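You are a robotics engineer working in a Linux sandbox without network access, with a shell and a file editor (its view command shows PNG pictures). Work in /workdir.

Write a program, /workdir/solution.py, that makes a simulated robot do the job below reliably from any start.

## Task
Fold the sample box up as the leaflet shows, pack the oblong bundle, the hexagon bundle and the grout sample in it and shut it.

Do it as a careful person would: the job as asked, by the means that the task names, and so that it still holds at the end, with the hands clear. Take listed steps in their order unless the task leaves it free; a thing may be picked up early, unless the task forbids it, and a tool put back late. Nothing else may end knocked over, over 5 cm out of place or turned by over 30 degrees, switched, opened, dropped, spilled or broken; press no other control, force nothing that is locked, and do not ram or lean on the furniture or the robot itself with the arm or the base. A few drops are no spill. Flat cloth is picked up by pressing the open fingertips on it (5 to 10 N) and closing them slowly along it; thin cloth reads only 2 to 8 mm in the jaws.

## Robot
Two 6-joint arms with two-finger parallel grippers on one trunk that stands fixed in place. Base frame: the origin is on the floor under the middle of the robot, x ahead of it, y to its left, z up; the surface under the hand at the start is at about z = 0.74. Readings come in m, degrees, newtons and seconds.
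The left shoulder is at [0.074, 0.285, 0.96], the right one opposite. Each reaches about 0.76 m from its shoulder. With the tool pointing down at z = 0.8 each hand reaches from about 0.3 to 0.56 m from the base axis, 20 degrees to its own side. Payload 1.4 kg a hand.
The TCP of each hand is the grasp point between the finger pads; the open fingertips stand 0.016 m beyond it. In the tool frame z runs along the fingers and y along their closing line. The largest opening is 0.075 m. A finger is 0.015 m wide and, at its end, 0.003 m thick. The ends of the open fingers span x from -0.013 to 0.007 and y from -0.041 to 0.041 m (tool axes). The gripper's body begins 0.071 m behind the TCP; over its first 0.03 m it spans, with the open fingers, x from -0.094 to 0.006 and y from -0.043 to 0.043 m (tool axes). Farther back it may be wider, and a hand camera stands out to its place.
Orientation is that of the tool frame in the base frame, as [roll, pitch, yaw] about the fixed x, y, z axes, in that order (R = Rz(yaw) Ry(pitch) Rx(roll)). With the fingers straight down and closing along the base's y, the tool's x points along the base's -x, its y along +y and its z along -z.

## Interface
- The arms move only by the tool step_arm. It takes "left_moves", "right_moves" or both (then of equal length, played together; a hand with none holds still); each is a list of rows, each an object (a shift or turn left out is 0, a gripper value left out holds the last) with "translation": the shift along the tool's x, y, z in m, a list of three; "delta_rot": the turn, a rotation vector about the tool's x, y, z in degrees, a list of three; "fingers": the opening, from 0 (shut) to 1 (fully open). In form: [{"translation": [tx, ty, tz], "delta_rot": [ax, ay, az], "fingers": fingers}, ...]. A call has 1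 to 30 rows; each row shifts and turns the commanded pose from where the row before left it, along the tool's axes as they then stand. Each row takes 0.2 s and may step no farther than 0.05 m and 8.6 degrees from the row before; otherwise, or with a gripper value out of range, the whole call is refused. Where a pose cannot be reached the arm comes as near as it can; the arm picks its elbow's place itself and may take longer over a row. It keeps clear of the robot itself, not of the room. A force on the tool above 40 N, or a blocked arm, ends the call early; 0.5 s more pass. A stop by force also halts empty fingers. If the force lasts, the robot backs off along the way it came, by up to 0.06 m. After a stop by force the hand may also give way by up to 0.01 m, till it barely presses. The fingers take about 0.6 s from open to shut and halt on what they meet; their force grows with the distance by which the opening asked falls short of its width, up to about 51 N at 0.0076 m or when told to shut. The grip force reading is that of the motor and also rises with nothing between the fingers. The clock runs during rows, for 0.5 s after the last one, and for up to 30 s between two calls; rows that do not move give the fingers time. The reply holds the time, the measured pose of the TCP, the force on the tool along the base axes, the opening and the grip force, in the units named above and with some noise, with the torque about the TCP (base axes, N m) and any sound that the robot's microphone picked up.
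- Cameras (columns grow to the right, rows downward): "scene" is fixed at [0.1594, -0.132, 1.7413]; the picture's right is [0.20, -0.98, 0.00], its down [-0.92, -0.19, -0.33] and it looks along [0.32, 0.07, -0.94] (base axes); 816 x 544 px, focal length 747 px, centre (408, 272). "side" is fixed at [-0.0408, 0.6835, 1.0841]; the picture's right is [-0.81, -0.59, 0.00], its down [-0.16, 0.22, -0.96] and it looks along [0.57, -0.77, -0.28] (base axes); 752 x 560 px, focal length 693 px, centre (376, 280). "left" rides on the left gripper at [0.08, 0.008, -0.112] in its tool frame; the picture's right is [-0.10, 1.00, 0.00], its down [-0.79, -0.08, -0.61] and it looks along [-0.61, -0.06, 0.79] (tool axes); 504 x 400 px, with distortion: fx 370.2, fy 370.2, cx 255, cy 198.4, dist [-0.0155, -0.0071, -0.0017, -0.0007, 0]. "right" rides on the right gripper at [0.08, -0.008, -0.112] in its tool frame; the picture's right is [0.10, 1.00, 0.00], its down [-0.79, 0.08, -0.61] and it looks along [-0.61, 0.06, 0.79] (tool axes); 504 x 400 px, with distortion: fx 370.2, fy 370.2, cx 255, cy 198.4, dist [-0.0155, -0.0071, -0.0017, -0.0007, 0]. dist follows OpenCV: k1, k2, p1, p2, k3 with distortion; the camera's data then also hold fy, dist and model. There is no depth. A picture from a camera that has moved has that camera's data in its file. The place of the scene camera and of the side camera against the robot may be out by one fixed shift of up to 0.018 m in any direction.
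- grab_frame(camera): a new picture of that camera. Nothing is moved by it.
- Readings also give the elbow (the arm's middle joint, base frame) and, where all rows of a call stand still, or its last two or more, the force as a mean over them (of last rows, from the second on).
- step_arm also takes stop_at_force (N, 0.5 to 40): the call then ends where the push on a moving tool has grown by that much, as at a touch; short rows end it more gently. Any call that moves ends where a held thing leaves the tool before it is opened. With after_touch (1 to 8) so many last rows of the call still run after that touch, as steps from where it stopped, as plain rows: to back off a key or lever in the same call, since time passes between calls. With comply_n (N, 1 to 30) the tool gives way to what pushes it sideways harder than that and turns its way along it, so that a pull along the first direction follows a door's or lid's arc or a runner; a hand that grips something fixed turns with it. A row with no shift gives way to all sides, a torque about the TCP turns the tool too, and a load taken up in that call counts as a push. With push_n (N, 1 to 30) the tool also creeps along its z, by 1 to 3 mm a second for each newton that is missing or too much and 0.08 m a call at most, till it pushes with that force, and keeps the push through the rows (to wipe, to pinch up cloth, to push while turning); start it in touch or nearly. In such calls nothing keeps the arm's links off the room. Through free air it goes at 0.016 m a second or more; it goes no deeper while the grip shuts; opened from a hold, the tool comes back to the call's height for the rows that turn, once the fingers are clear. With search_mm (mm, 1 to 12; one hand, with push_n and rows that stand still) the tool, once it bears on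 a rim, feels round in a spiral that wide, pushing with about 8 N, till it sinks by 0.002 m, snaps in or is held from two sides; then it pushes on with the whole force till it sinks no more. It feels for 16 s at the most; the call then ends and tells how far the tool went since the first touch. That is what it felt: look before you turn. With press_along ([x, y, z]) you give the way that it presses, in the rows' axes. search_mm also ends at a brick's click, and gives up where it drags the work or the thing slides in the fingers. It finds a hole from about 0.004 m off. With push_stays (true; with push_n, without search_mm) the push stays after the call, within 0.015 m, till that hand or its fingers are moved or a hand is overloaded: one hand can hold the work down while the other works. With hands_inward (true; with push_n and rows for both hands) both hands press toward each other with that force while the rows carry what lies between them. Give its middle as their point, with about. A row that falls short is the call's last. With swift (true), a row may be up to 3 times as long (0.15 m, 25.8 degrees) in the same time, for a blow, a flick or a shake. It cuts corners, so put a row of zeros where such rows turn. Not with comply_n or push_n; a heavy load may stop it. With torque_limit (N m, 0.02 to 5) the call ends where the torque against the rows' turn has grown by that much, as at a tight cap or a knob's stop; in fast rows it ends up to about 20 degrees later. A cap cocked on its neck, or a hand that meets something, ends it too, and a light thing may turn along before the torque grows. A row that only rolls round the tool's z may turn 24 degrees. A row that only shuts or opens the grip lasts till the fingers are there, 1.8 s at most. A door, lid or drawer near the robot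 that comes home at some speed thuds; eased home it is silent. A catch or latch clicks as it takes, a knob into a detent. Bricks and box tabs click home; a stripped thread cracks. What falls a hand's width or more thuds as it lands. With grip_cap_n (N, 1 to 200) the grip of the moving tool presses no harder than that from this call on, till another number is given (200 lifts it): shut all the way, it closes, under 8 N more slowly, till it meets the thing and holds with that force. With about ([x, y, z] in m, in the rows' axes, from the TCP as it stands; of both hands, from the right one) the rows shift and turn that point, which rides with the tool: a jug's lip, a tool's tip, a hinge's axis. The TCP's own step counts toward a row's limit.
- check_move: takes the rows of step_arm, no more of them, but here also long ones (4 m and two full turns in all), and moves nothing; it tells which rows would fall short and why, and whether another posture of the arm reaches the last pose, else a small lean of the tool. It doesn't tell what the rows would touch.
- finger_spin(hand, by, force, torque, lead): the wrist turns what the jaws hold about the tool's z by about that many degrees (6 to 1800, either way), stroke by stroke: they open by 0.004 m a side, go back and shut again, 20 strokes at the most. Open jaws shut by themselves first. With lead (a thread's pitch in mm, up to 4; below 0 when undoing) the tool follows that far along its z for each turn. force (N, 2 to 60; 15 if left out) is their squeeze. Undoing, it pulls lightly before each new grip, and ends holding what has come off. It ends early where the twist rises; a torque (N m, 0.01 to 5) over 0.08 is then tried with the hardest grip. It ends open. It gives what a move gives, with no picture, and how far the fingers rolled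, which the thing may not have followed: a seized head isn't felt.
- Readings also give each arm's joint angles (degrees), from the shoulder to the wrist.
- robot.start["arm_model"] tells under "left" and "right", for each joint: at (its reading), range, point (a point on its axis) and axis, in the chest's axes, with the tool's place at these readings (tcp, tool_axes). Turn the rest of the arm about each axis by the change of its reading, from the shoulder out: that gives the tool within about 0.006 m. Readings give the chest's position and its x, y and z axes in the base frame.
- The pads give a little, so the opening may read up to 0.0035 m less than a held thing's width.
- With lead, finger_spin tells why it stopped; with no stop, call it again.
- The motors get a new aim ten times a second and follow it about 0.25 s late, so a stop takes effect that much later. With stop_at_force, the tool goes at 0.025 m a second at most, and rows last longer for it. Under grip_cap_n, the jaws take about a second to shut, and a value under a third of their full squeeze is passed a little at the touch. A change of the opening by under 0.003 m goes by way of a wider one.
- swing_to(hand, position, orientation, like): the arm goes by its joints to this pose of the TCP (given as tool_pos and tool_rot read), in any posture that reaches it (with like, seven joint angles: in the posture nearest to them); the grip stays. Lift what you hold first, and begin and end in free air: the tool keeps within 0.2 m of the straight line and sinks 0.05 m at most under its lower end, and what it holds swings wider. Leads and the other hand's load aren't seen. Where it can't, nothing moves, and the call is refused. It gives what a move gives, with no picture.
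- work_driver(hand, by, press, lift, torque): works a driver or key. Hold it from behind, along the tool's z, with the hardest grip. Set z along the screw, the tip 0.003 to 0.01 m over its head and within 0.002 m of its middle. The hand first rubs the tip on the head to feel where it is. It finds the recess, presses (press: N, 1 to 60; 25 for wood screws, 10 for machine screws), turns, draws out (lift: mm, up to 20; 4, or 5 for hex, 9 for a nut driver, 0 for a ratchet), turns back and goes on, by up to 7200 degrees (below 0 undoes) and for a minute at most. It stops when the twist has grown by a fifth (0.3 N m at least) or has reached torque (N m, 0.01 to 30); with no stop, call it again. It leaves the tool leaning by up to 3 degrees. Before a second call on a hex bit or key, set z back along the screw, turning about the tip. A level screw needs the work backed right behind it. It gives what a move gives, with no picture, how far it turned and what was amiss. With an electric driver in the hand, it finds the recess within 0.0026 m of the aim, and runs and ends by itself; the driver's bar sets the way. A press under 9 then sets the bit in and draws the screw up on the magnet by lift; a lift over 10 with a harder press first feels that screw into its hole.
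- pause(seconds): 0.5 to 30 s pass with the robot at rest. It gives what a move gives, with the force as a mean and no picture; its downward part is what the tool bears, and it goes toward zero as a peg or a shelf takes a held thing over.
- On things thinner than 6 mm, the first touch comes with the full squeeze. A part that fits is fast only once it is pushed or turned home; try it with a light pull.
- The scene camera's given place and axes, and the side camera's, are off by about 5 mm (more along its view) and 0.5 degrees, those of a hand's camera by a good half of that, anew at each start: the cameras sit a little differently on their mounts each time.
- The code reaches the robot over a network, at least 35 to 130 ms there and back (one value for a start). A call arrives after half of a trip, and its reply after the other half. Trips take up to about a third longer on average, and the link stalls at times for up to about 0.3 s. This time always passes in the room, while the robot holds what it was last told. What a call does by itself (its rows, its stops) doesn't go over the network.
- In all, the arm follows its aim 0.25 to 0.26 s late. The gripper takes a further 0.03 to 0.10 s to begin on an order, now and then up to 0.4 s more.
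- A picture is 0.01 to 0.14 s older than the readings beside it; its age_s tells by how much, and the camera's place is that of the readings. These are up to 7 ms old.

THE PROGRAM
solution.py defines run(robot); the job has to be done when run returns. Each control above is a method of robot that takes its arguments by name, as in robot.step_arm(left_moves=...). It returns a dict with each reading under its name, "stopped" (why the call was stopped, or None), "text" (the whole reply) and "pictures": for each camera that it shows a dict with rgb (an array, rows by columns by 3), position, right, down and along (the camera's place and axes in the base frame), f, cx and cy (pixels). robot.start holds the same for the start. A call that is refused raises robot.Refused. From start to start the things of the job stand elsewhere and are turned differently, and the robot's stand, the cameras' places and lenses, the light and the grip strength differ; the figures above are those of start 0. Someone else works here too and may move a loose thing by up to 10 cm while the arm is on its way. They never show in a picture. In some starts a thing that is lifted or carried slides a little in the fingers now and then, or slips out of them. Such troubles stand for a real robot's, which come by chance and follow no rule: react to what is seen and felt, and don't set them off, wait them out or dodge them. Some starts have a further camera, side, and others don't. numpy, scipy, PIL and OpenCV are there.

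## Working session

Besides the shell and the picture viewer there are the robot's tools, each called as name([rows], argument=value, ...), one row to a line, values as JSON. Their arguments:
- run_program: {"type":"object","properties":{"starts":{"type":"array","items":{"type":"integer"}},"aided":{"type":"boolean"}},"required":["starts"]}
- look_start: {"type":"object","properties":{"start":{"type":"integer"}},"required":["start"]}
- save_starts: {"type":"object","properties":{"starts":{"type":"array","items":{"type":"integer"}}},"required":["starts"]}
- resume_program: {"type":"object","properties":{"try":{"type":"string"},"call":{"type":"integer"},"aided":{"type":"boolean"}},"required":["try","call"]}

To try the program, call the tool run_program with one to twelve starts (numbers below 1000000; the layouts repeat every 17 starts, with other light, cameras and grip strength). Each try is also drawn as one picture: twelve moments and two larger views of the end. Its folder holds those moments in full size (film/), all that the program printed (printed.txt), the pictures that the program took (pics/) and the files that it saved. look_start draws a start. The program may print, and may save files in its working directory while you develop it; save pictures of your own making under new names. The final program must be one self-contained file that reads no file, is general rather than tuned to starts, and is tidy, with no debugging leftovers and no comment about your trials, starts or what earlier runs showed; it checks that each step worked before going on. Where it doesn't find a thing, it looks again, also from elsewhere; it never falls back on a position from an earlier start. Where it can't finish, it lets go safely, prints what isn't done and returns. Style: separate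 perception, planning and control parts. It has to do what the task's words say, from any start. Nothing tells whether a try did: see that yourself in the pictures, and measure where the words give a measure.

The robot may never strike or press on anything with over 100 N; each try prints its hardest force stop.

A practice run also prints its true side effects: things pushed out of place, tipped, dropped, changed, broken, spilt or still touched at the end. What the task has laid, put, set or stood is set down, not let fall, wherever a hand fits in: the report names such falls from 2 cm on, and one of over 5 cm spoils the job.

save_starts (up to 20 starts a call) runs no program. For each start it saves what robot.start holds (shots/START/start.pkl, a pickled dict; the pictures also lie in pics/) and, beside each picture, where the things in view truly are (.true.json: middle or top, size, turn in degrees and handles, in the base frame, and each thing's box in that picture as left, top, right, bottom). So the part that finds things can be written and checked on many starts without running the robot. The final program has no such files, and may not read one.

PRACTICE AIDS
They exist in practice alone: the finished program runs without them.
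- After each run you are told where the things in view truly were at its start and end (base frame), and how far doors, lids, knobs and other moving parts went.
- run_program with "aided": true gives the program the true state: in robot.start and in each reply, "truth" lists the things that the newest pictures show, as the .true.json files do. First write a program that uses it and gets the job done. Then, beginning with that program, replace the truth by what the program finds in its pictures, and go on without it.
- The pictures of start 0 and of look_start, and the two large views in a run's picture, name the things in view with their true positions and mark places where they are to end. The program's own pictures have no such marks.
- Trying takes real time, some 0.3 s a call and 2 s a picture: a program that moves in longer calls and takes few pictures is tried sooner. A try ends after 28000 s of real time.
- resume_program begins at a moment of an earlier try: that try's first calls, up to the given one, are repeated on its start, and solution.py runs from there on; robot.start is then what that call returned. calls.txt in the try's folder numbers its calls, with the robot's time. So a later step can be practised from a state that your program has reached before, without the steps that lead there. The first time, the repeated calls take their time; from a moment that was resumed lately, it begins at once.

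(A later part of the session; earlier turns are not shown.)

```bash
cd /workdir; ls; ls dev; wc -l dev/*.py; cat dev/mk.sh
```

```text
__pycache__
dev
pics
runs
shots
solution.py
start0
an1.py
an2.py
an3.py
calls.py
ctl.py
devh.py
devj.py
draw.py
e1.py
e10.py
e11.py
e12.py
e13.py
e14.py
e15.py
e16.py
e2.py
e3.py
e4.py
e5.py
e6.py
e7.py
e8.py
e9.py
exp_base.py
fing.py
fit0.py
job.py
kin.py
lg.sh
mk.sh
model.py
mont.py
off.py
place.py
plan.py
see.py
shape.py
sites.pkl
t1.py
t2.py
t3.py
t4.py
t5.py
t6.py
util.py
    20 dev/an1.py
    42 dev/an2.py
    17 dev/an3.py
    13 dev/calls.py
   178 dev/ctl.py
    69 dev/devh.py
    47 dev/devj.py
    17 dev/draw.py
    21 dev/e1.py
    13 dev/e10.py
    22 dev/e11.py
    10 dev/e12.py
    14 dev/e13.py
     9 dev/e14.py
    14 dev/e15.py
    34 dev/e16.py
    30 dev/e2.py
    25 dev/e3.py
    23 dev/e4.py
    27 dev/e5.py
    52 dev/e6.py
    44 dev/e7.py
    42 dev/e8.py
    44 dev/e9.py
    65 dev/exp_base.py
    66 dev/fing.py
    56 dev/fit0.py
   332 dev/job.py
   153 dev/kin.py
    82 dev/model.py
    10 dev/mont.py
    20 dev/off.py
    42 dev/place.py
   543 dev/plan.py
   396 dev/see.py
    33 dev/shape.py
    12 dev/t1.py
    11 dev/t2.py
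    10 dev/t3.py
    11 dev/t4.py
    12 dev/t5.py
    11 dev/t6.py
    24 dev/util.py
  2716 total
#!/bin/bash
cd /workdir/dev; cat kin.py model.py shape.py see.py place.py plan.py ctl.py job.py devh.py devj.py "$@" > ../solution.py; python3 -m py_compile ../solution.py
```

```bash
cd /workdir/dev; cat kin.py model.py shape.py
```

```text
import copy

import numpy as np
import cv2
from scipy.spatial.transform import Rotation as Rot

X, Y, Z = np.eye(3)
HANDS = ("left", "right")
STIFFNESS = np.radians([80.0, 80.0, 80.0, 10.0, 10.0, 10.0])


def unit(v):
    v = np.asarray(v, float)
    return v / np.linalg.norm(v, axis=-1, keepdims=True)


def turn(axis, degrees):
    return cv2.Rodrigues(unit(axis) * np.radians(degrees))[0]


def pose(R=np.eye(3), p=(0, 0, 0)):
    T = np.eye(4)
    T[:3, :3], T[:3, 3] = R, p
    return T


def inv(T):
    return pose(T[:3, :3].T, -T[:3, :3].T @ T[:3, 3])


def apply(T, points):
    return np.asarray(points, float) @ T[:3, :3].T + T[:3, 3]


def about(point, axis, degrees):
    R = turn(axis, degrees)
    return pose(R, np.asarray(point, float) - R @ point)


def shifted(T, by):
    T = T.copy()
    T[..., :3, 3] += by
    return T


def rotvec(R):
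    return np.degrees(Rot.from_matrix(R).as_rotvec())


def aim(along, x_hint):
    """Tool axes with the fingers along one direction and x nearest to another."""
    z = unit(along)
    y = unit(np.cross(z, x_hint))
    return np.stack([np.cross(y, z), y, z], 1)


def blend(A, B, s):
    w = Rot.from_matrix(A[:3, :3].T @ B[:3, :3]).as_rotvec()
    return pose(A[:3, :3] @ cv2.Rodrigues(w * s)[0], A[:3, 3] * (1 - s) + B[:3, 3] * s)


def wrap(degrees):
    return (np.asarray(degrees) + 180.0) % 360.0 - 180.0


class Arm:
    """Closed-form kinematics: base yaw, three parallel pitch joints, wrist yaw and roll."""

    def __init__(self, model, chest):
        used = [0, 1, 3, 4, 5, 6]
        self.at = np.array(model["at"])[used]
        self.range = np.array(model["range"])[used]
        self.point = apply(chest, model["point"])[used]
        self.axis = unit(np.array(model["axis"])[used] @ chest[:3, :3].T)
        self.tool = chest @ pose(Rot.from_matrix(np.array(model["tool_axes"]).T).as_matrix(), model["tcp"])
        p, a = self.point, self.axis
        wrist = p[5] + a[5] * ((p[4] - p[5]) @ a[5])
        self.wrist_in_tool = apply(inv(self.tool), wrist)
        out = np.cross(a[1], Z)
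        self.heading = np.arctan2(out[1], out[0])
        flat = lambda v: complex(v @ out, v @ Z)
        self.shoulder = flat(p[1] - p[0])
        self.upper, self.fore, self.neck = flat(p[2] - p[1]), flat(p[3] - p[2]), flat(wrist - p[3])
        self.neck_axis, self.crook = flat(a[4]), 0.06j / (0.245 + 0.06j) * 1.1
        self.wrist_at = self._wrist_angles(self.tool[None, :3, :3], a[1][None], a[4][None])

    def _wrist_angles(self, R, normal, neck_axis):
        roll_axis = R[:, :, 2] * np.sign(self.axis[5] @ self.tool[:3, 2])
        yaw = np.arctan2((np.cross(normal, roll_axis) * neck_axis).sum(1), (normal * roll_axis).sum(1))
        roll = np.arctan2((np.cross(neck_axis, R[:, :, 0]) * roll_axis).sum(1), (neck_axis * R[:, :, 0]).sum(1))
        return np.degrees(np.stack([yaw, roll], 1))

    def forward(self, q):
        T = np.eye(4)
        for point, axis, change in zip(self.point, self.axis, q - self.at):
            T = T @ about(point, axis, change)
        return T @ self.tool

    def inverse(self, poses):
        """Joint angles, margin to the joints' ends (degrees) and skeleton for many tool poses."""
        poses = np.asarray(poses).reshape(-1, 4, 4)
        R = poses[:, :3, :3]
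        wrist = poses[:, :3, 3] + R @ self.wrist_in_tool
        d = wrist - self.point[0]
        heading = np.arctan2(d[:, 1], d[:, 0])
        out = np.stack([np.cos(heading), np.sin(heading), 0 * heading], 1)
        normal = np.cross(Z, out)
        side = np.sign(np.cross(self.axis[1], self.tool[:3, 2]) @ self.axis[4])
        neck_axis = side * unit(np.cross(normal, R[:, :, 2]) + 1e-12)
        neck_turn = ((neck_axis * out).sum(1) + 1j * neck_axis[:, 2]) / self.neck_axis
        neck_turn /= np.abs(neck_turn)
        goal = np.hypot(d[:, 0], d[:, 1]) + 1j * d[:, 2] - self.neck * neck_turn - self.shoulder
        a, b, c = abs(self.upper), abs(self.fore), np.abs(goal)
        cos = (a * a + c * c - b * b) / (2 * a * c)
        upper = a * goal / c * np.exp(1j * np.arccos(np.clip(cos, -1, 1)))
        pitch = -np.degrees(np.angle([upper / self.upper, (goal - upper) / self.fore, neck_turn]))
        sign = np.sign(self.axis[1:4] @ self.axis[1])
        change = np.column_stack([np.degrees(heading - self.heading) * np.sign(self.axis[0, 2]),
                                  pitch[0], (pitch[1] - pitch[0]) * sign[1], (pitch[2] - pitch[1]) * sign[2],
                                  self._wrist_angles(R, normal, neck_axis) - self.wrist_at])
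        middle = self.range.mean(1)
        q = middle + wrap(self.at + change - middle)
        margin = np.minimum(q - self.range[:, 0], self.range[:, 1] - q).min(1)
        margin = np.minimum(margin, (a + b - 0.004 - c) * 600)
        lift = lambda w: self.point[0] + w.real[:, None] * out + w.imag[:, None] * Z
        shoulder = np.full(len(R), self.shoulder)
        crook = upper + (goal - upper) * self.crook
        skeleton = np.stack([lift(shoulder), lift(shoulder + upper), lift(shoulder + crook), lift(shoulder + goal),
                             wrist, wrist - 0.06 * neck_axis], 1)
        return q, margin, skeleton

    def axes(self, q):
        """A point on each joint's axis and its direction, at these joint angles."""
        T, points, axes = np.eye(4), [], []
        for point, axis, change in zip(self.point, self.axis, q - self.at):
            points.append(apply(T, point))
            axes.append(T[:3, :3] @ axis)
            T = T @ about(point, axis, change)
        return np.array(points), np.array(axes)

    def strained(self, tools, force):
        """The poses to command so that the soft joints exert this force at these poses."""
        shoulder, elbow, _, neck, wrist, motor = self.inverse(tools)[2].transpose(1, 0, 2)
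        normal = unit(np.cross(Z, wrist - self.point[0]))
        joints = [(self.point[0] + 0 * wrist, Z + 0 * wrist), (shoulder, normal), (elbow, normal), (neck, normal),
                  (wrist, unit(wrist - motor)), (wrist, tools[:, :3, 2])]
        out = tools.copy()
        for (point, axis), stiffness in list(zip(joints, STIFFNESS))[::-1]:
            give = np.radians(np.cross(axis, tools[:, :3, 3] - point) @ force / stiffness)
            R = Rot.from_rotvec(axis * give[:, None]).as_matrix()
            out[:, :3, :3] = R @ out[:, :3, :3]
            out[:, :3, 3] = point + np.einsum("nij,nj->ni", R, out[:, :3, 3] - point)
        return out


# ----------------------------------------------------------------------------- the box
# Box frame: origin on the table under the middle of the floor, u across, v toward the lid.

CARD = 0.003
HALF_U, HALF_V, WALL = 0.0915, 0.0815, 0.051
EAR_V, EAR_END = 0.078, 0.136
TOP_V, INNER_V, INNER_END, TAB_END = -0.1325, -0.1395, -0.189, -0.192
LID_V, FLAP_V, FLAP_END = 0.1325, 0.2855, 0.3285
WING_U, WING_END = 0.0875, 0.1305


def _mirror(points, su=1, sv=1):
    points = np.array(points, float) * [su, sv]
    return points if su * sv > 0 else points[::-1]


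def _symmetric(half):
    return np.vstack([half, _mirror(half, -1)])


def _panels():
    """name: (parent, point on the crease, crease axis, outline in the flat blank, anticlockwise)."""
    edge = HALF_U + WALL
    side = [(HALF_U, -EAR_V), (edge, -EAR_V), (edge, EAR_V), (HALF_U, EAR_V)]
    ear = [(0.0945, EAR_V), (0.141, EAR_V), (0.141, 0.116), (0.1315, EAR_END), (0.0945, EAR_END)]
    wing = [(WING_U, 0.1385), (0.0985, 0.1415), (0.1095, 0.1505), (0.1205, 0.1655), (WING_END, 0.1865),
            (WING_END, 0.2625), (WING_U, 0.2795)]
    inner = [(0.034, INNER_END), (0.034, TAB_END), (0.067, TAB_END), (0.067, INNER_END), (0.0875, INNER_END),
             (0.089, INNER_V)]
    panels = {
        "floor": (None, (0, 0), Z, _symmetric([(HALF_U, -HALF_V), (HALF_U, HALF_V)])),
        "front": ("floor", (0, -HALF_V), -X, _symmetric([(HALF_U, TOP_V), (HALF_U, -HALF_V)])),
        "top": ("front", (0, TOP_V), -X, _symmetric([(0.089, INNER_V), (0.089, TOP_V)])),
        "inner": ("top", (0, INNER_V), -X, _symmetric(inner)),
        "back": ("floor", (0, HALF_V), X, _symmetric([(HALF_U, HALF_V), (HALF_U, LID_V)])),
        "lid": ("back", (0, LID_V), X, _symmetric([(WING_U, LID_V), (WING_U, FLAP_V)])),
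        "flap": ("lid", (0, FLAP_V), X, _symmetric([(0.0815, FLAP_V), (0.0715, FLAP_END)])),
    }
    for name, s in (("near", -1), ("far", 1)):
        panels[name] = ("floor", (s * HALF_U, 0), -s * Y, _mirror(side, s))
        panels[name + " front ear"] = (name, (0, -EAR_V), -X, _mirror(ear, s, -1))
        panels[name + " back ear"] = (name, (0, EAR_V), X, _mirror(ear, s))
        panels[name + " wing"] = ("lid", (s * WING_U, 0), -s * Y, _mirror(wing, s))
    return panels


PANELS = _panels()
CREASES = [name for name in PANELS if name != "floor"]
SLOTS = [_mirror([(0.0325, -0.0732), (0.070, -0.0732), (0.070, -0.078), (0.0325, -0.078)], s) for s in (-1, 1)]


def panel_frames(angles):
    """Where each panel of the flat blank is carried by these crease angles, in the box frame."""
    frames = {}
    for name, (parent, point, axis, _) in PANELS.items():
        frames[name] = np.eye(4) if parent is None else \
            frames[parent] @ about([*point, CARD / 2], axis, angles.get(name, 0.0))
    return frames


def crease_moment(crease, angle, rest):
    """What it takes (N m) to hold a crease at this angle: it springs at first, then gives at an even moment."""
    _, _, axis, ring = PANELS[crease]
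    return np.ptp(ring @ axis[:2]) * (1.15 + 0.003 * angle) * np.clip((angle - rest) / (0.79 * rest + 13), 0, 1)


def at_height(points, z):
    points = np.asarray(points, float)
    return np.column_stack([points, np.broadcast_to(z, len(points))])


# ----------------------------------------------------------------------------- the gripper
# Outline of one finger in tool axes (y counted from its inner face), down the back and up the inner face.

TIP, OPEN = 0.0148, 0.075
FINGER = np.array([(9.0, 21.6, -53.9), (7.4, 6.8, -13.8), (6.7, 2.35, 14.3),
                   (5.4, 0, 14.85), (-5.95, 0, 14.6), (-26.45, 0, -11.95)]) / 1000

ITEMS = {"oblong bundle": np.array([0.102, 0.051, 0.021]), "hexagon bundle": np.array([0.059, 0.051, 0.021]),
         "grout sample": np.array([0.049, 0.049, 0.03])}


# ----------------------------------------------------------------------------- shapes, as balls (x, y, z, radius)

def finger_balls(width):
    balls = []
    for up, count in ((2.5, 3), (11, 4), (21, 4), (34, 4), (50, 4), (68, 4)):
        thick = 2.3 + 0.16 * up + 0.21 * max(up - 28, 0)
        radius = thick / 2 + 1
        for x in np.linspace(-6 - 0.78 * up + radius, 7.5 + 0.03 * up - radius, count):
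            balls += [(x, side * (500 * width + thick / 2), 1000 * TIP - up, radius) for side in (-1, 1)]
    return np.array(balls) / 1000


BODY = np.array([(x, y, -80, 15) for x in (-81, -44, -7) for y in (-32, 0, 32)] +
                [(-85, y, -62, 11) for y in (-30, 0, 30)] +
                [(-44, 0, -105, 33), (-44, 0, -135, 33), (-44, 0, -168, 40),
                 (0, 0, -104, 10), (20, 0, -106, 10), (40, 0, -108, 10), (60, 0, -110, 10), (82, 0, -114, 22)]) / 1000


def hand_balls(tools, width):
    balls = np.vstack([finger_balls(width), BODY])
    centres = np.einsum("nij,kj->nki", tools[:, :3, :3], balls[:, :3]) + tools[:, None, :3, 3]
    return np.concatenate([centres, np.broadcast_to(balls[:, 3:], (*centres.shape[:2], 1))], 2)


def arm_balls(skeleton):
    """Balls along the upper arm, the forearm and the wrist's links."""
    shoulder, elbow, crook, neck, wrist, motor = skeleton.transpose(1, 0, 2)
    links = [(shoulder, elbow, 0.046, 5), (elbow, crook, 0.05, 1), (crook, neck, 0.042, 5), (neck, wrist, 0.04, 2),
             (neck, motor, 0.038, 2)]
    return np.stack([np.column_stack([a + (b - a) * (i + 1) / count, np.full(len(a), radius)])
                     for a, b, radius, count in links for i in range(count)], 1)
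```

```bash
cd /workdir/dev; cat plan.py
```

```text
# ----------------------------------------------------------------------------- planning: what is in the way

BASES = {"left": np.array([0.06, 0.3, 0.92]), "right": np.array([0.06, -0.3, 0.92])}
FINGER_BALLS = len(finger_balls(0))
HAND_BALLS = FINGER_BALLS + len(BODY)


def block(frame, low, high):
    """A box as six planes (normal, offset)."""
    normals = np.vstack([frame[:3, :3].T, -frame[:3, :3].T])
    return np.column_stack([normals, normals @ frame[:3, 3] + np.r_[high, -np.array(low)]])


def gaps(balls, solids):
    """The least room between each set of balls (..., n, 4) and the solids."""
    if not len(solids):
        return np.ones(balls.shape[:-2])
    planes = np.float32(solids).transpose(1, 0, 2)
    centres = np.float32(balls[..., :3]).reshape(-1, 3)
    beyond = centres @ planes[0, :, :3].T - planes[0, :, 3]
    for plane in planes[1:]:
        np.maximum(beyond, centres @ plane[:, :3].T - plane[:, 3], out=beyond)
    return (beyond.min(1).reshape(balls.shape[:-1]) - balls[..., 3]).min(-1)


def ball_gaps(sets, others):
    """The least room between each set of balls (..., n, 4) and other balls (m, 4)."""
    a, b = np.float32(sets).reshape(-1, 4), np.float32(others)
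    square = (a[:, :3] ** 2).sum(1)[:, None] + (b[:, :3] ** 2).sum(1) - 2 * a[:, :3] @ b[:, :3].T
    return ((np.sqrt(np.maximum(square, 0)) - b[:, 3]).min(1) - a[:, 3]).reshape(sets.shape[:-1]).min(-1)


def shortfall(value, least, ample):
    """A cost that is 0 where the value is ample, 1 where it just does, and endless below."""
    return np.where(value < least, np.inf, np.clip((ample - value) / (ample - least), 0, 1) ** 2)


class Scene:
    """The arms, the table, the leaflet, the loose things and the box, as the planner takes them."""

    def __init__(self, arms, eye, table, leaflet, things, box, angles):
        self.arms, self.eye, self.table, self.leaflet = arms, eye, table, leaflet
        self.things, self.box, self.angles = things, box, angles
        deep, wide, high = LEAFLET
        stand = block(leaflet, (0, -wide / 2 - 0.015, 0), (deep, wide / 2 + 0.015, high))
        for row, x in ((0, deep), (3, 0)):
            normal = leaflet[:3, :3] @ unit([high * np.sign(x - deep / 2), 0, deep / 2])
            stand[row] = [*normal, normal @ apply(leaflet, [x, 0, 0])]
        self.fixed = [stand, block(np.eye(4), (-0.1, -0.45, 0.8), (0.172, 0.45, 0.895))]
        self.top = block(np.eye(4), (-1, -2, 0), (2, 2, TABLE))

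    def but(self, **changes):
        other = copy.copy(self)
        other.__dict__.update(changes)
        return other

    def on_table(self, points):
        """How far inside the table's outline these points lie."""
        inward = unit(np.roll(self.table, -1, 0) - self.table)[:, ::-1] * [-1, 1]
        return (points[..., :2] @ inward.T - (inward * self.table).sum(1)).min(-1)

    def solids(self, angles=None, touched=()):
        """The solids that the fingers must keep off, and those that they may touch."""
        frames = panel_frames({**self.angles, **(angles or {})})
        parts = {name: block(self.box @ frames[name], [*ring.min(0), 0], [*ring.max(0), CARD])
                 for name, (*_, ring) in PANELS.items()}
        parts.update({name: block(frame, -ITEMS[name] / 2, ITEMS[name] / 2) for name, frame in self.things.items()})
        flat = [name for name in frames if apply(frames[name], at_height(PANELS[name][3], 0))[:, 2].max() < 0.006]
        touched = {*touched, *(flat if "table" in touched else ())}
        parts["table"] = self.top
        return (self.fixed + [solid for name, solid in parts.items() if name not in touched],
                [solid for name, solid in parts.items() if name in touched])

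    def balls(self, hand, tools, width):
        return np.concatenate([hand_balls(tools, width), arm_balls(self.arms[hand].inverse(tools)[2])], 1)

    def room(self, hand, balls, angles=None, touched=()):
        """Room around the fingers and around the rest of the arm."""
        off, met = self.solids(angles, touched)
        trunk = np.concatenate([balls[:, HAND_BALLS:HAND_BALLS + 5], np.tile([*BASES[hand], 0.05], (len(balls), 1, 1))], 1)
        body = balls[:, FINGER_BALLS:HAND_BALLS]
        own = np.linalg.norm(body[:, :, None, :3] - trunk[:, None, :, :3], axis=3) - body[..., 3:] - trunk[:, None, :, 3]
        rest = np.minimum(gaps(balls[:, FINGER_BALLS:], off + met), own.min((1, 2)) - 0.012)
        return gaps(balls[:, :FINGER_BALLS], off), rest


# ----------------------------------------------------------------------------- planning: choosing how to hold the hands

class Option:
    """One hand's way through a piece of work: its key poses in the box frame and what they were made from."""

    def __init__(self, hand, cost, keys, balls, made_of):
        self.hand, self.cost, self.keys, self.balls, self.made_of = hand, cost, keys, balls, made_of


def orientations(tilts, turns=16):
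    """Tool axes for fingers that point down, leaning by these angles toward all sides."""
    around = [turn(Z, a) for a in np.arange(turns) * 360 / turns]
    leans = [side @ turn(Y, tilt) @ -Z for tilt in tilts for side in (around if tilt else around[:1])]
    return np.array([aim(along, side @ X) for along in leans for side in around])


def tool_poses(axes, tips, tip=(0, 0, TIP)):
    """Poses with these axes that put a point of the tool at these places."""
    T = np.zeros((*np.broadcast_shapes(axes.shape[:-2], tips.shape[:-1]), 4, 4))
    T[..., :3, :3], T[..., :3, 3], T[..., 3, 3] = axes, tips - axes @ np.array(tip, float), 1
    return T


def raised(tools, by):
    return shifted(tools, by * Z)


def strain_cost(scene, hand, tools, press):
    """Pressing down needs a command far beyond the hand, which must stay in range and off the robot."""
    arm = scene.arms[hand]
    command = arm.strained(tools, -press * Z)
    way = np.linalg.norm(command[:, :3, 3] - tools[:, :3, 3], axis=1)
    angle = np.degrees(Rot.from_matrix(command[:, :3, :3] @ tools[:, :3, :3].transpose(0, 2, 1)).magnitude())
    body = np.einsum("nij,kj->nki", command[:, :3, :3], BODY[:, :3]) + command[:, None, :3, 3]
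    room = gaps(np.concatenate([body, np.broadcast_to(BODY[:, 3:], (*body.shape[:2], 1))], 2), scene.fixed[1:])
    return shortfall(-np.maximum(way / 0.125, angle / 23), -1, -0.6) + shortfall(room, 0.005, 0.02) + \
        shortfall(arm.inverse(command)[1], 1, 6)


def options(scene, keys, checks, cost, made_of, hands=HANDS, count=12, tried=260, press=0.0):
    """The best and unlike ones among many ways (n, k, 4, 4); checks tell each key's width, creases and contacts."""
    found = []
    for hand in hands:
        index = np.flatnonzero(np.isfinite(cost))
        tools = scene.box @ keys[index]
        joints, margin, skeleton = scene.arms[hand].inverse(tools)
        joints, shape = joints.reshape(*tools.shape[:2], 6), tools.shape[:2]
        total = cost[index] + shortfall(margin.reshape(shape).min(1, initial=90), 5, 22)
        total[np.abs(np.diff(joints, axis=1)).max((1, 2), initial=0) > 100] = np.inf
        for k in (shape[1] - 1,) if press else ():
            able = np.isfinite(total)
            if able.any():
                total[able] += strain_cost(scene, hand, tools[able, k], press)
        marks = np.concatenate([tools[:, 1, :3, 3] + tools[:, 1, :3, :3] @ p for p in ([0.08, 0, -0.11], [-0.04, 0, -0.17])], 1)
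        best = unlike(total, marks, tried, 0.03)
        if not len(best):
            continue
        balls, fingers, rest = [], [], []
        for k, (width, angles, touched) in enumerate(checks):
            balls.append(scene.balls(hand, tools[best, k], width))
            for values, value in zip((fingers, rest), scene.room(hand, balls[-1], angles, touched)):
                values.append(value)
        total = total[best] + shortfall(np.min(fingers, 0), 0.002, 0.012) + shortfall(np.min(rest, 0), 0.005, 0.025)
        found += [Option(hand, total[i], keys[index[best[i]]], np.concatenate([b[i] for b in balls]), made_of[index[best[i]]])
                  for i in unlike(total, marks[best], count, 0.05)]
    return sorted(found, key=lambda option: option.cost)


def unlike(cost, marks, count, apart):
    cost, chosen = cost.copy(), []
    while len(chosen) < count and np.isfinite(cost).any():
        chosen.append(int(cost.argmin()))
        cost[((marks - marks[chosen[-1]]) ** 2).sum(1) < apart ** 2] = np.inf
    return np.array(chosen, int)


def best_pair(workers, holders, extra=lambda worker, holder: 0.0):
    """The worker and the holder that keep clear of each other at the least cost, with that cost."""
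    best = (np.inf, None, None)
    for worker in workers:
        others = [(h, worker.cost + h.cost + extra(worker, h)) for h in holders if h.hand != worker.hand]
        others = [(holder, cost) for holder, cost in others if cost < best[0]]
        for first in range(0, len(others), 20):
            batch = [(holder, cost) for holder, cost in others[first:first + 20] if cost < best[0]]
            if batch:
                room = ball_gaps(np.array([holder.balls[::2] for holder, _ in batch]), worker.balls[::2])
                for (holder, cost), penalty in zip(batch, 2 * shortfall(room, 0.022, 0.06)):
                    best = min(best, (cost + penalty, worker, holder), key=lambda pair: pair[0])
    return best


# ----------------------------------------------------------------------------- planning: folds

HOVER, JAWS, HOLD_PRESS, LIFT_PRESS = 0.085, 0.03, 15.0, 23.0
_up = np.arange(0, 60, 1.5)
_thick = 2.3 + 0.16 * _up + 0.21 * np.maximum(_up - 28, 0)
SHUT_FINGERS = np.vstack([np.column_stack([x, side * y, -_up]) for side in (-1, 1)
                          for x, y in ((6.3 + 0.04 * _up, _thick), (-6 - 0.78 * _up, 2.3 + 0.06 * _up))]) / 1000
LEANS = orientations((0, 8, 16, 24, 32, 40))
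HOLDS = orientations((0, 12, 24, 36, 45), 12)


def tilt_of(axes):
    return np.degrees(np.arccos(np.clip(-axes[..., 2, 2], -1, 1)))


def leading(axes, way, up):
    """The point of the shut fingers, so far above their lowest, that lies farthest along this way."""
    points = np.einsum("nij,mj->nmi", axes, SHUT_FINGERS)
    height = points[..., 2] - points[..., 2].min(1, keepdims=True)
    pick = np.where(np.abs(height - up) < 0.0016, points @ way, -1).argmax(1)
    return points[np.arange(len(axes)), pick]


class Fold:
    """A panel that is pushed round or pinched near a place on its free edge."""

    def __init__(self, crease, panel, edge, outward, places, depth=0.014, roll=29):
        self.crease, self.panel, self.places, self.depth, self.roll = crease, panel, places, depth, roll
        self.edge, self.outward = np.array([*edge, 0.0]), np.array([*outward, 0.0])
        self.along = np.abs(np.cross(self.outward, Z))
        self.family = [n for n, carried in zip(PANELS, EDGES.carried_by[crease]) if carried]

    def states(self, now, over, count):
        """The creases as the panel is pushed round; those between it and the pushed edge give a little."""
        start, between = now[self.crease], self.family[1:self.family.index(self.panel) + 1]
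        return [{**now, self.crease: x, **{name: now[name] + 11 * min((x - start) / 15, 1) for name in between}}
                for x in np.linspace(start, over, count)]

    def corner(self, angles, place):
        return apply(panel_frames(angles)[self.panel], self.edge + np.multiply.outer(place, self.along))

    def at_edge(self, axes, angles, place, depth):
        """Fingertip places that bring the fingers' side against the edge, with their end this far below it."""
        corner = self.corner(angles, place)
        return corner - (1 - self.along) * leading(axes, -self.outward, min(depth, max(corner[..., 2].min() - 0.001, 0)))

    def on_face(self, axes, angles, place, depth, tips=None):
        """Fingertip places that touch the outer face; or, for given places, how deep they would sink into it."""
        frame, ring = panel_frames(angles)[self.panel], PANELS[self.panel][3]
        spot = self.edge - depth * self.outward + np.multiply.outer(place, self.along) if tips is None else \
            apply(inv(frame), tips)
        points = np.einsum("nij,mj->nmi", frame[:3, :3].T @ axes, SHUT_FINGERS) + spot[:, None]
        over = ((points[..., :2] > ring.min(0) + 0.001) & (points[..., :2] < ring.max(0) - 0.001)).all(2)
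        over &= (points - self.edge) @ self.outward < -0.001
        sunk = np.where(over, points[..., 2], -1).max(1)
        return apply(frame, spot - sunk[:, None] * Z) if tips is None else sunk

    def tips(self, axes, angles, place, depth):
        """Fingertip places that touch the panel without sliding on it as it turns."""
        face = self.on_face(axes, angles, place, depth)
        if (panel_frames(angles)[self.panel][:3, :3] @ self.outward) @ self.outward < -0.2:
            return face
        edge = self.at_edge(axes, angles, place, depth)
        return np.where((self.on_face(axes, angles, place, depth, edge) > 0.001)[:, None], face, edge)

    def normal(self, angles):
        return panel_frames(angles)[self.panel][:3, 2]

    def ramp(self, axes):
        """By how many degrees the fingers' leading side slopes up under a low edge."""
        low, high = (leading(axes, -self.outward, up) for up in (0.006, 0.02))
        return np.degrees(np.arctan2((high - low) @ self.outward, 0.014))

    def push(self, angles, rest, ramp):
        """The force that holds the panel at these angles, no steeper than friction on the fingers allows."""
        way, steepest = self.normal(angles), np.radians(ramp + 20)
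        if way[2] > np.sin(steepest):
            way = np.sin(steepest) * Z - np.cos(steepest) * self.outward
        frames, (_, point, axis, _) = panel_frames(angles), PANELS[self.crease]
        arm = apply(frames[self.panel], self.edge - self.depth / 2 * self.outward) - apply(frames[self.crease], [*point, 0])
        lever = np.cross(arm, way) @ frames[self.crease][:3, :3] @ axis
        return way * crease_moment(self.crease, angles[self.crease], rest) / max(lever, 0.02)


FOLDS = {"flap": Fold("flap", "flap", (0, FLAP_END), (0, 1), (-0.045, 0, 0.045)),
         "front": Fold("front", "inner", (0, INNER_END), (0, -1), (-0.015, 0.015), 0.016, 34),
         "back": Fold("back", "lid", (0, FLAP_V + CARD / 2), (0, 1), (-0.05, 0, 0.05), 0.03)}
for _side, _s in (("near", -1), ("far", 1)):
    FOLDS[_side] = Fold(_side, _side, (_s * (HALF_U + WALL), 0), (_s, 0), (-0.055, 0, 0.055), 0.016)
    _name = _side + " wing"
    FOLDS[_name] = Fold(_name, _name, (_s * WING_END, 0), (_s, 0), (0.2, 0.225, 0.248), 0.012)
    for _name, _t in ((_side + " front ear", -1), (_side + " back ear", 1)):
        FOLDS[_name] = Fold(_name, _name, (_s * 0.141, 0), (_s, 0), (_t * 0.108, _t * 0.116))


def holders(scene, spots, states, workers):
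    """Ways for the workers' other hand to press the box onto the table at one of these places."""
    hands = [hand for hand in HANDS if any(worker.hand != hand for worker in workers)]
< truncated lines 278-287 >
...cks)]
    return found


def straddling(axes, outward, inner_tips, roll, width):
    """Open hands across a crease, rolled inward about the fingertip that stands inside it."""
    axes = turn(np.cross(outward, Z), roll) @ axes
    inner = -np.sign(axes[..., 1] @ outward)[..., None] * axes[..., 1] * width / 2 + TIP * axes[..., 2]
    return tool_poses(axes, inner_tips + 0.0062 * np.abs(axes[..., 2:, 0]) * Z - inner, (0, 0, 0))


def across(along):
    """Tool axes that close across a level crease, leaning along it by various angles."""
    return np.array([aim(-Z, s * along) @ turn(Y, pitch) for s in (-1, 1) for pitch in range(-35, 36, 7)])


def plan_lift(scene, crease):
    """A hand that stands across the panel's crease, nips its cut edge and rolls it up."""
    fold = FOLDS[crease]
    level = across(fold.along)
    places = np.linspace(fold.places[0], fold.places[-1], 5)
    axes = np.repeat(level, len(places), 0)
    tips = fold.edge + (0.004 - OPEN) * fold.outward + np.outer(np.tile(places, len(level)), fold.along) + CARD * Z
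    keys = np.stack([straddling(axes, fold.outward, tips, roll, OPEN) for roll in (-3, -3, fold.roll / 2, fold.roll)], 1)
    keys[:, 0, 2, 3] += HOVER
    cost = (tilt_of(axes) / 40) ** 2 + shortfall(scene.on_table(apply(scene.box, tips)), 0.015, 0.03)
    checks = [(OPEN, None, ())] + [(OPEN, None, ["table", *fold.family])] * 3
    return min(options(scene, keys, checks, cost, tips, count=1, press=LIFT_PRESS), key=lambda o: o.cost, default=None)


def grid(us, vs):
    return np.array([(u, v) for u in us for v in vs])


def pushers(scene, fold, states):
    """Shut hands that push a panel through these states."""
    cost = (tilt_of(LEANS) / 45) ** 2 + shortfall(fold.ramp(LEANS), -12, 14)
    leans, cost = LEANS[np.isfinite(cost)], cost[np.isfinite(cost)]
    axes, place = np.repeat(leans, len(fold.places), 0), np.tile(fold.places, len(leans))
    tips = np.stack([fold.tips(axes, state, place, fold.depth) for state in states], 1)
    start = tips[:, 0] + 0.012 * fold.outward
    keys = tool_poses(axes[:, None], np.concatenate([start[:, None], start[:, None], tips], 1))
    keys[:, 0, 2, 3] += np.maximum(HOVER - start[:, 2], 0.04)
    checks = [(0, None, ())] + [(0, state, ["table", *fold.family]) for state in states[:1] + states]
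    return options(scene, keys, checks, np.repeat(cost, len(fold.places)), place)


def plan_fold(scene, crease, states):
    """A worker that pushes the panel through these states, and a holder."""
    fold = FOLDS[crease]
    workers = pushers(scene, fold, states)
    if "wing" in crease or crease == "flap":
        spots = grid((-0.048, -0.02, 0.02, 0.048), (0.178, 0.2, 0.225))
    else:
        spots = grid((-0.05, -0.025, 0, 0.025, 0.05), (-0.042, -0.03) if crease == "back" else (-0.055, -0.025, 0, 0.03, 0.06))
    spots = spots[((at_height(spots, 0) - fold.edge) @ fold.outward > -0.18) | (crease in ("front", "back"))]
    held = holders(scene, spots, [states[0], states[len(states) // 2], states[-1]], workers)
    return best_pair(workers, held, lambda worker, holder: float(
        shortfall(-abs(holder.made_of @ fold.along - worker.made_of), -0.09, -0.02)))


def pinching(axes, frame, spot):
    """Tool poses that hold a panel's spot between the fingertips, with these axes in the flat blank."""
    return frame @ tool_poses(axes, spot + CARD / 2 * Z)


def plan_pinch(scene, crease, states, jaws=JAWS, twist=np.eye(4), shifts=(), pitches=range(-36, 37, 9), count=12):
    """Hands that come down over a standing panel, perhaps askew, and hold it through these states or shifts of the box."""
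    fold, depth = FOLDS[crease], 0.02
    grips = np.array([aim(-fold.outward, s * fold.along) @ turn(Y, pitch) for s in (-1, 1) for pitch in pitches])
    axes, place = np.repeat(grips, len(fold.places), 0), np.tile(fold.places, len(grips))
    spots = fold.edge - depth * fold.outward + np.outer(place, fold.along)
    first, *frames = [panel_frames({**scene.angles, **state})[fold.panel] for state in [{}] + states]
    keys = np.stack([pinching(axes, first @ twist, spots + out * fold.outward) for out in (depth + 0.025, 0)] +
                    [pinching(axes, frame, spots) for frame in frames + [shift @ first for shift in shifts]], 1)
    checks = [(jaws, None, ()), (jaws, None, fold.family)] + [(CARD, state, fold.family) for state in states]
    checks += [(JAWS, None, PANELS)] * len(shifts)
    return options(scene, keys, checks, (axes[:, :, 2] @ fold.along) ** 2, list(zip(axes, spots)), count=count)


def ear_states(ear, first, goal, count):
    """An ear swings round while its side leans out enough to keep it off the floor."""
    return [{ear: angle, PANELS[ear][0]: 87} for angle in np.linspace(first, goal, count)]


def plan_ear(scene, ear, goal):
    """A worker that pinches an ear and turns it to this angle, a holder, and how far ahead of the ear the jaws start."""
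    fold, best = FOLDS[ear], (np.inf, None, None, 0)
    spots = grid((-0.05, 0, 0.05), (-0.165, -0.11, -0.055, 0, 0.055, 0.11, 0.165))
    for lead in (0, 22, 44):
        states = ear_states(ear, scene.angles[ear] + lead, goal, 5)
        twist = about(fold.edge + np.mean(fold.places) * fold.along + CARD / 2 * Z, PANELS[ear][2], lead)
        workers = plan_pinch(scene, ear, states, ear_jaws(lead), twist, pitches=range(-20, 21, 5))
        if workers and workers[0].cost + lead / 60 < best[0]:
            cost, worker, holder = best_pair(workers, holders(scene, spots, states[::2], workers), lambda worker, holder: float(
                shortfall(-np.linalg.norm(holder.made_of[:2] - worker.keys[4][:2, 3]), -0.35, -0.15)))
            best = min(best, (cost + lead / 60, worker, holder, lead), key=lambda plan: plan[0])
    return best


def ear_jaws(lead):
    return JAWS + 0.0007 * lead


def plan_slide(scene, goal):
    """A hand that pinches a standing wall and slides the box to this pose."""
    shifts = [inv(scene.box) @ blend(scene.box, goal, share) for share in (0.5, 1)]
    found = [option for wall in ("near", "far") if scene.angles[wall] > 55
             for option in plan_pinch(scene, wall, [{}], shifts=shifts, count=1)]
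    return min(found, key=lambda option: option.cost, default=None)


def lifting_states(now, count):
    """The lid is lifted by its flap, which opens a little so that the hand need not lean so far."""
    return [{**now, "back": now["back"] + (44 - now["back"]) * share, "lid": now["lid"] + 10 * min(3 * share, 1),
             "flap": now["flap"] - 10 * share} for share in np.linspace(0, 1, count)]


def plan_lid_lift(scene):
    """A worker that pinches the flap and lifts the lid by it, and a holder."""
    states = lifting_states(scene.angles, 3)
    workers = plan_pinch(scene, "flap", states)
    return best_pair(workers, holders(scene, grid((-0.04, 0, 0.04), (-0.02, 0.015, 0.05)), states[::2], workers),
                     lambda worker, holder: 6 * (0.05 - holder.made_of[1]))


def shutting_states(now, count):
    """The back wall comes upright, then the lid goes down."""
    first = FOLDS["back"].states(now, 90, count)
    return first + [{**first[-1], "lid": angle} for angle in np.linspace(first[-1]["lid"], 90, 2 * count)[1:]]


def plan_shut(scene):
    """A worker that pushes the lid shut, and a holder that stands against the front wall."""
    states, wall = shutting_states(scene.angles, 2), Fold("front", "front", (0, TOP_V), (0, -1), (-0.05, 0, 0.05))
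    axes, place = np.repeat(HOLDS, len(wall.places), 0), np.tile(wall.places, len(HOLDS))
    against = tool_poses(axes, wall.on_face(axes, scene.angles, place, 0.018))
    apart = shifted(against, -0.012 * Y)
    checks = [(0, None, ()), (0, None, ())] + [(0, state, CHAIN) for state in states[-2:]]
    stops = options(scene, np.stack([raised(apart, 0.05), apart, against, against], 1), checks, (tilt_of(axes) / 60) ** 2,
                    place, count=60)
    return best_pair(pushers(scene, FOLDS["back"], states), stops,
                     lambda worker, holder: float(shortfall(-abs(holder.made_of - worker.made_of), -0.11, -0.02)))


CHAIN = ("front", "top", "inner")
PRESSING = ((65, 14, 12), (80, 16, 14), (90, 18, 15), (90, 32, 18), (89, 46, 22))
TUCKING = (((87, 58, 28), 22, 0.022), ((86, 66, 38), 22, 0.012), ((87, 72, 48), 21, 0.003), ((89, 76, 58), 16, 0),
           ((90, 78, 70), 9, 0), ((90, 76, 86), 2, 0), ((90, 72, 100), 0, 0), ((90, 80, 100), 0, 0))


def roll_stations(level, place, start):
    """Stations (poses, opening, force, creases): the leading fingertip presses the curled inner wall over the ears
    and down, while the other finger brings the front wall upright."""
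    fold, pressing, tucking = FOLDS["front"], [], []
    for (angles, lean, slack), reach in zip(TUCKING, np.linspace(0.033, 0.038, len(TUCKING))):
        state = {**start, **dict(zip(CHAIN, angles))}
        frames, closing = panel_frames(state), turn(X, lean) @ Y
        tips = apply(frames["inner"], [0, INNER_V - reach, 0] + np.outer(place, X))
        from_knee, normal = tips[0] - apply(frames["front"], [0, TOP_V, 0]), frames["front"][:3, 2]
        width = max(from_knee @ closing, from_knee @ normal / (closing @ normal)) + slack
        tucking.append((straddling(level, fold.outward, tips, -lean, width), width, np.array([0, 0.5, -5.5]), state))
    first, leaning, width = [start[name] for name in CHAIN], turn(X, TUCKING[0][1]) @ level, tucking[0][1]
    aside = np.sign(leaning[:, 1:2, 1]) * leaning[:, :, 1] * width / 2
    for angles in (first, *(angles for angles in PRESSING if sum(angles) > sum(first) + 6)):
        state = {**start, **dict(zip(CHAIN, angles))}
        force = (fold.normal(state) - 0.4 * Z) * np.clip((sum(angles) - sum(first)) / 28, 0, 3.5)
        pressing.append((tool_poses(leaning, fold.on_face(leaning, state, place, fold.depth) - aside), width, force, state))
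    return pressing + tucking


def plan_roll(scene):
    """A worker that rolls the front wall, and a holder."""
    fold = FOLDS["front"]
    level, places = across(fold.along), (-0.015, 0, 0.015)
    level, place = np.repeat(level, len(places), 0), np.tile(places, len(level))
    stations = roll_stations(level, place, scene.angles)
    stations = [stations[i] for i in (0, 0, (len(stations) - len(TUCKING)) // 2, -8, -6, -4, -1)]
    keys = np.stack([tools for tools, *_ in stations], 1)
    keys[:, :2, :3, 3] -= 0.012 * fold.normal(scene.angles)
    keys[:, 0, 2, 3] += 0.04
    touched = [*fold.family, "near front ear", "far front ear"]
    checks = [(stations[0][1], None, ())] + [(width, state, touched) for _, width, _, state in stations[1:]]
    workers = options(scene, keys, checks, (tilt_of(level) / 45) ** 2, list(zip(level, place)), press=LIFT_PRESS)
    spots = grid((-0.04, -0.02, 0, 0.02, 0.04), (0.02, 0.04, 0.06))
    held = holders(scene, spots, [stations[1][3], stations[3][3]], workers)
    return best_pair(workers, held, lambda worker, holder: float(shortfall(-abs(holder.made_of[0] - worker.made_of[1]), -0.08, -0.02)))


# ----------------------------------------------------------------------------- planning: looking, and ways through free air

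OUTLOOKS = np.array([turn(Z, azimuth) @ turn(Y, elevation) @ aim(X, -Y) @ turn(Z, roll) for azimuth in range(0, 360, 15)
                     for elevation in (28, 40, 52, 66, 80) for roll in (-50, -25, 0, 25, 50)])


def plan_watch(scene, hand, mount, target, now, avoid=None, distance=0.33, side=None):
    """A pose from which the hand's camera sees the target, clear of other balls and of the scene camera's view."""
    scales = np.repeat([0.8, 1.0, 1.25, 1.5, 1.8], len(OUTLOOKS))
    axes = np.tile(OUTLOOKS, (5, 1, 1))
    cameras = tool_poses(axes, target - distance * scales[:, None] * axes[:, :, 2], (0, 0, 0))
    tools = cameras @ inv(mount)
    joints, margin, _ = scene.arms[hand].inverse(tools)
    cost = shortfall(margin, 8, 25) + np.abs(joints - scene.arms[hand].inverse(now)[0]).max(1) / 150
    cost += shortfall(tools[:, 2, 3] - TABLE, 0.075, 0.12) + np.abs(scales - 1) + (tilt_of(tools) / 60) ** 2
    if side is not None:
        cost += 2 * (1 + cameras[:, :3, 2] @ unit(side))
    index = unlike(cost, np.column_stack([cameras[:, :3, 3], tools[:, :3, 3]]), 250, 0.05)
    if not len(index):
        return None
    balls = scene.balls(hand, tools[index], OPEN)
    sight = np.array([[*(target + s * (scene.eye - target)), 0.1 * (1 - s)] for s in np.arange(0.1, 0.6, 0.06)])
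    cost = cost[index] + shortfall(np.minimum(*scene.room(hand, balls)), 0.02, 0.05)
    cost += np.clip(-ball_gaps(balls[:, FINGER_BALLS:], sight) / 0.1, 0, None)
    if avoid is not None:
        cost += 2 * shortfall(ball_gaps(balls[:, ::2], avoid[::2]), 0.05, 0.1)
    return tools[index[cost.argmin()]] if np.isfinite(cost.min()) else None


def plan_travel(scene, now, goals, widths, random):
    """Equally long lists of poses that take the hands to their goals clear of everything, or None."""
    joints = {h: [scene.arms[h].inverse(T)[0][0] for T in (now[h], goals.get(h, now[h]))] for h in HANDS}

    def sample(ways):
        stations = [dict(zip(HANDS, pair)) for pair in zip(*(ways[h] for h in HANDS))]
        tools = {h: [now[h]] for h in HANDS}
        for a, b in zip(stations, stations[1:]):
            count = int(max(np.abs(a[h] - b[h]).max() for h in HANDS) / 5) + 1
            for h in HANDS:
                tools[h] += [scene.arms[h].forward(a[h] + (b[h] - a[h]) * (i + 1) / count) for i in range(count)]
        return {h: np.array(tools[h]) for h in HANDS}

    def room(tools):
        balls = {h: scene.balls(h, tools[h], widths[h]) for h in HANDS}
        between = np.array([ball_gaps(a[::2], b[::2]) for a, b in zip(*balls.values())]) - 0.025
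        rooms = [between] + [value for h in HANDS for value in scene.room(h, balls[h])]
        return min((values - min(0.02, values[0] - 0.003, values[-1] - 0.003)).min() for values in rooms)

    def detour(h, spread):
        a, b = joints[h]
        out = np.sign(BASES[h][1]) * np.sign(scene.arms[h].axis[0, 2])
        via = (a + b) / 2 + spread * (np.array([22 * out, -14, -2, 8, 0, 0]) + random.normal(size=6) * [18, 12, 14, 18, 20, 30])
        return np.clip(via, *(scene.arms[h].range + [10, -10]).T)

    best = (-np.inf, None)
    for attempt in range(120):
        (a, b), (c, d) = joints.values()
        if attempt < 3:
            ways = [([a, b], [c, d]), ([a, b, b], [c, c, d]), ([a, a, b], [c, d, d])][attempt]
        else:
            u, v = (detour(h, min(0.3 + attempt / 40, 1.5)) for h in HANDS)
            ways = [([a, u, b], [c, v, d]), ([a, u, u, b], [c, c, d, d]), ([a, a, b, b], [c, v, v, d]),
                    ([a, u, b], [c, (c + d) / 2, d]), ([a, (a + b) / 2, b], [c, v, d])][attempt % 5]
        tools = sample(dict(zip(HANDS, ways)))
        best = max(best, (room(tools), tools), key=lambda route: route[0])
        if best[0] >= 0:
            break
    return {h: list(best[1][h][1:]) for h in HANDS} if best[0] > -0.012 else None
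```

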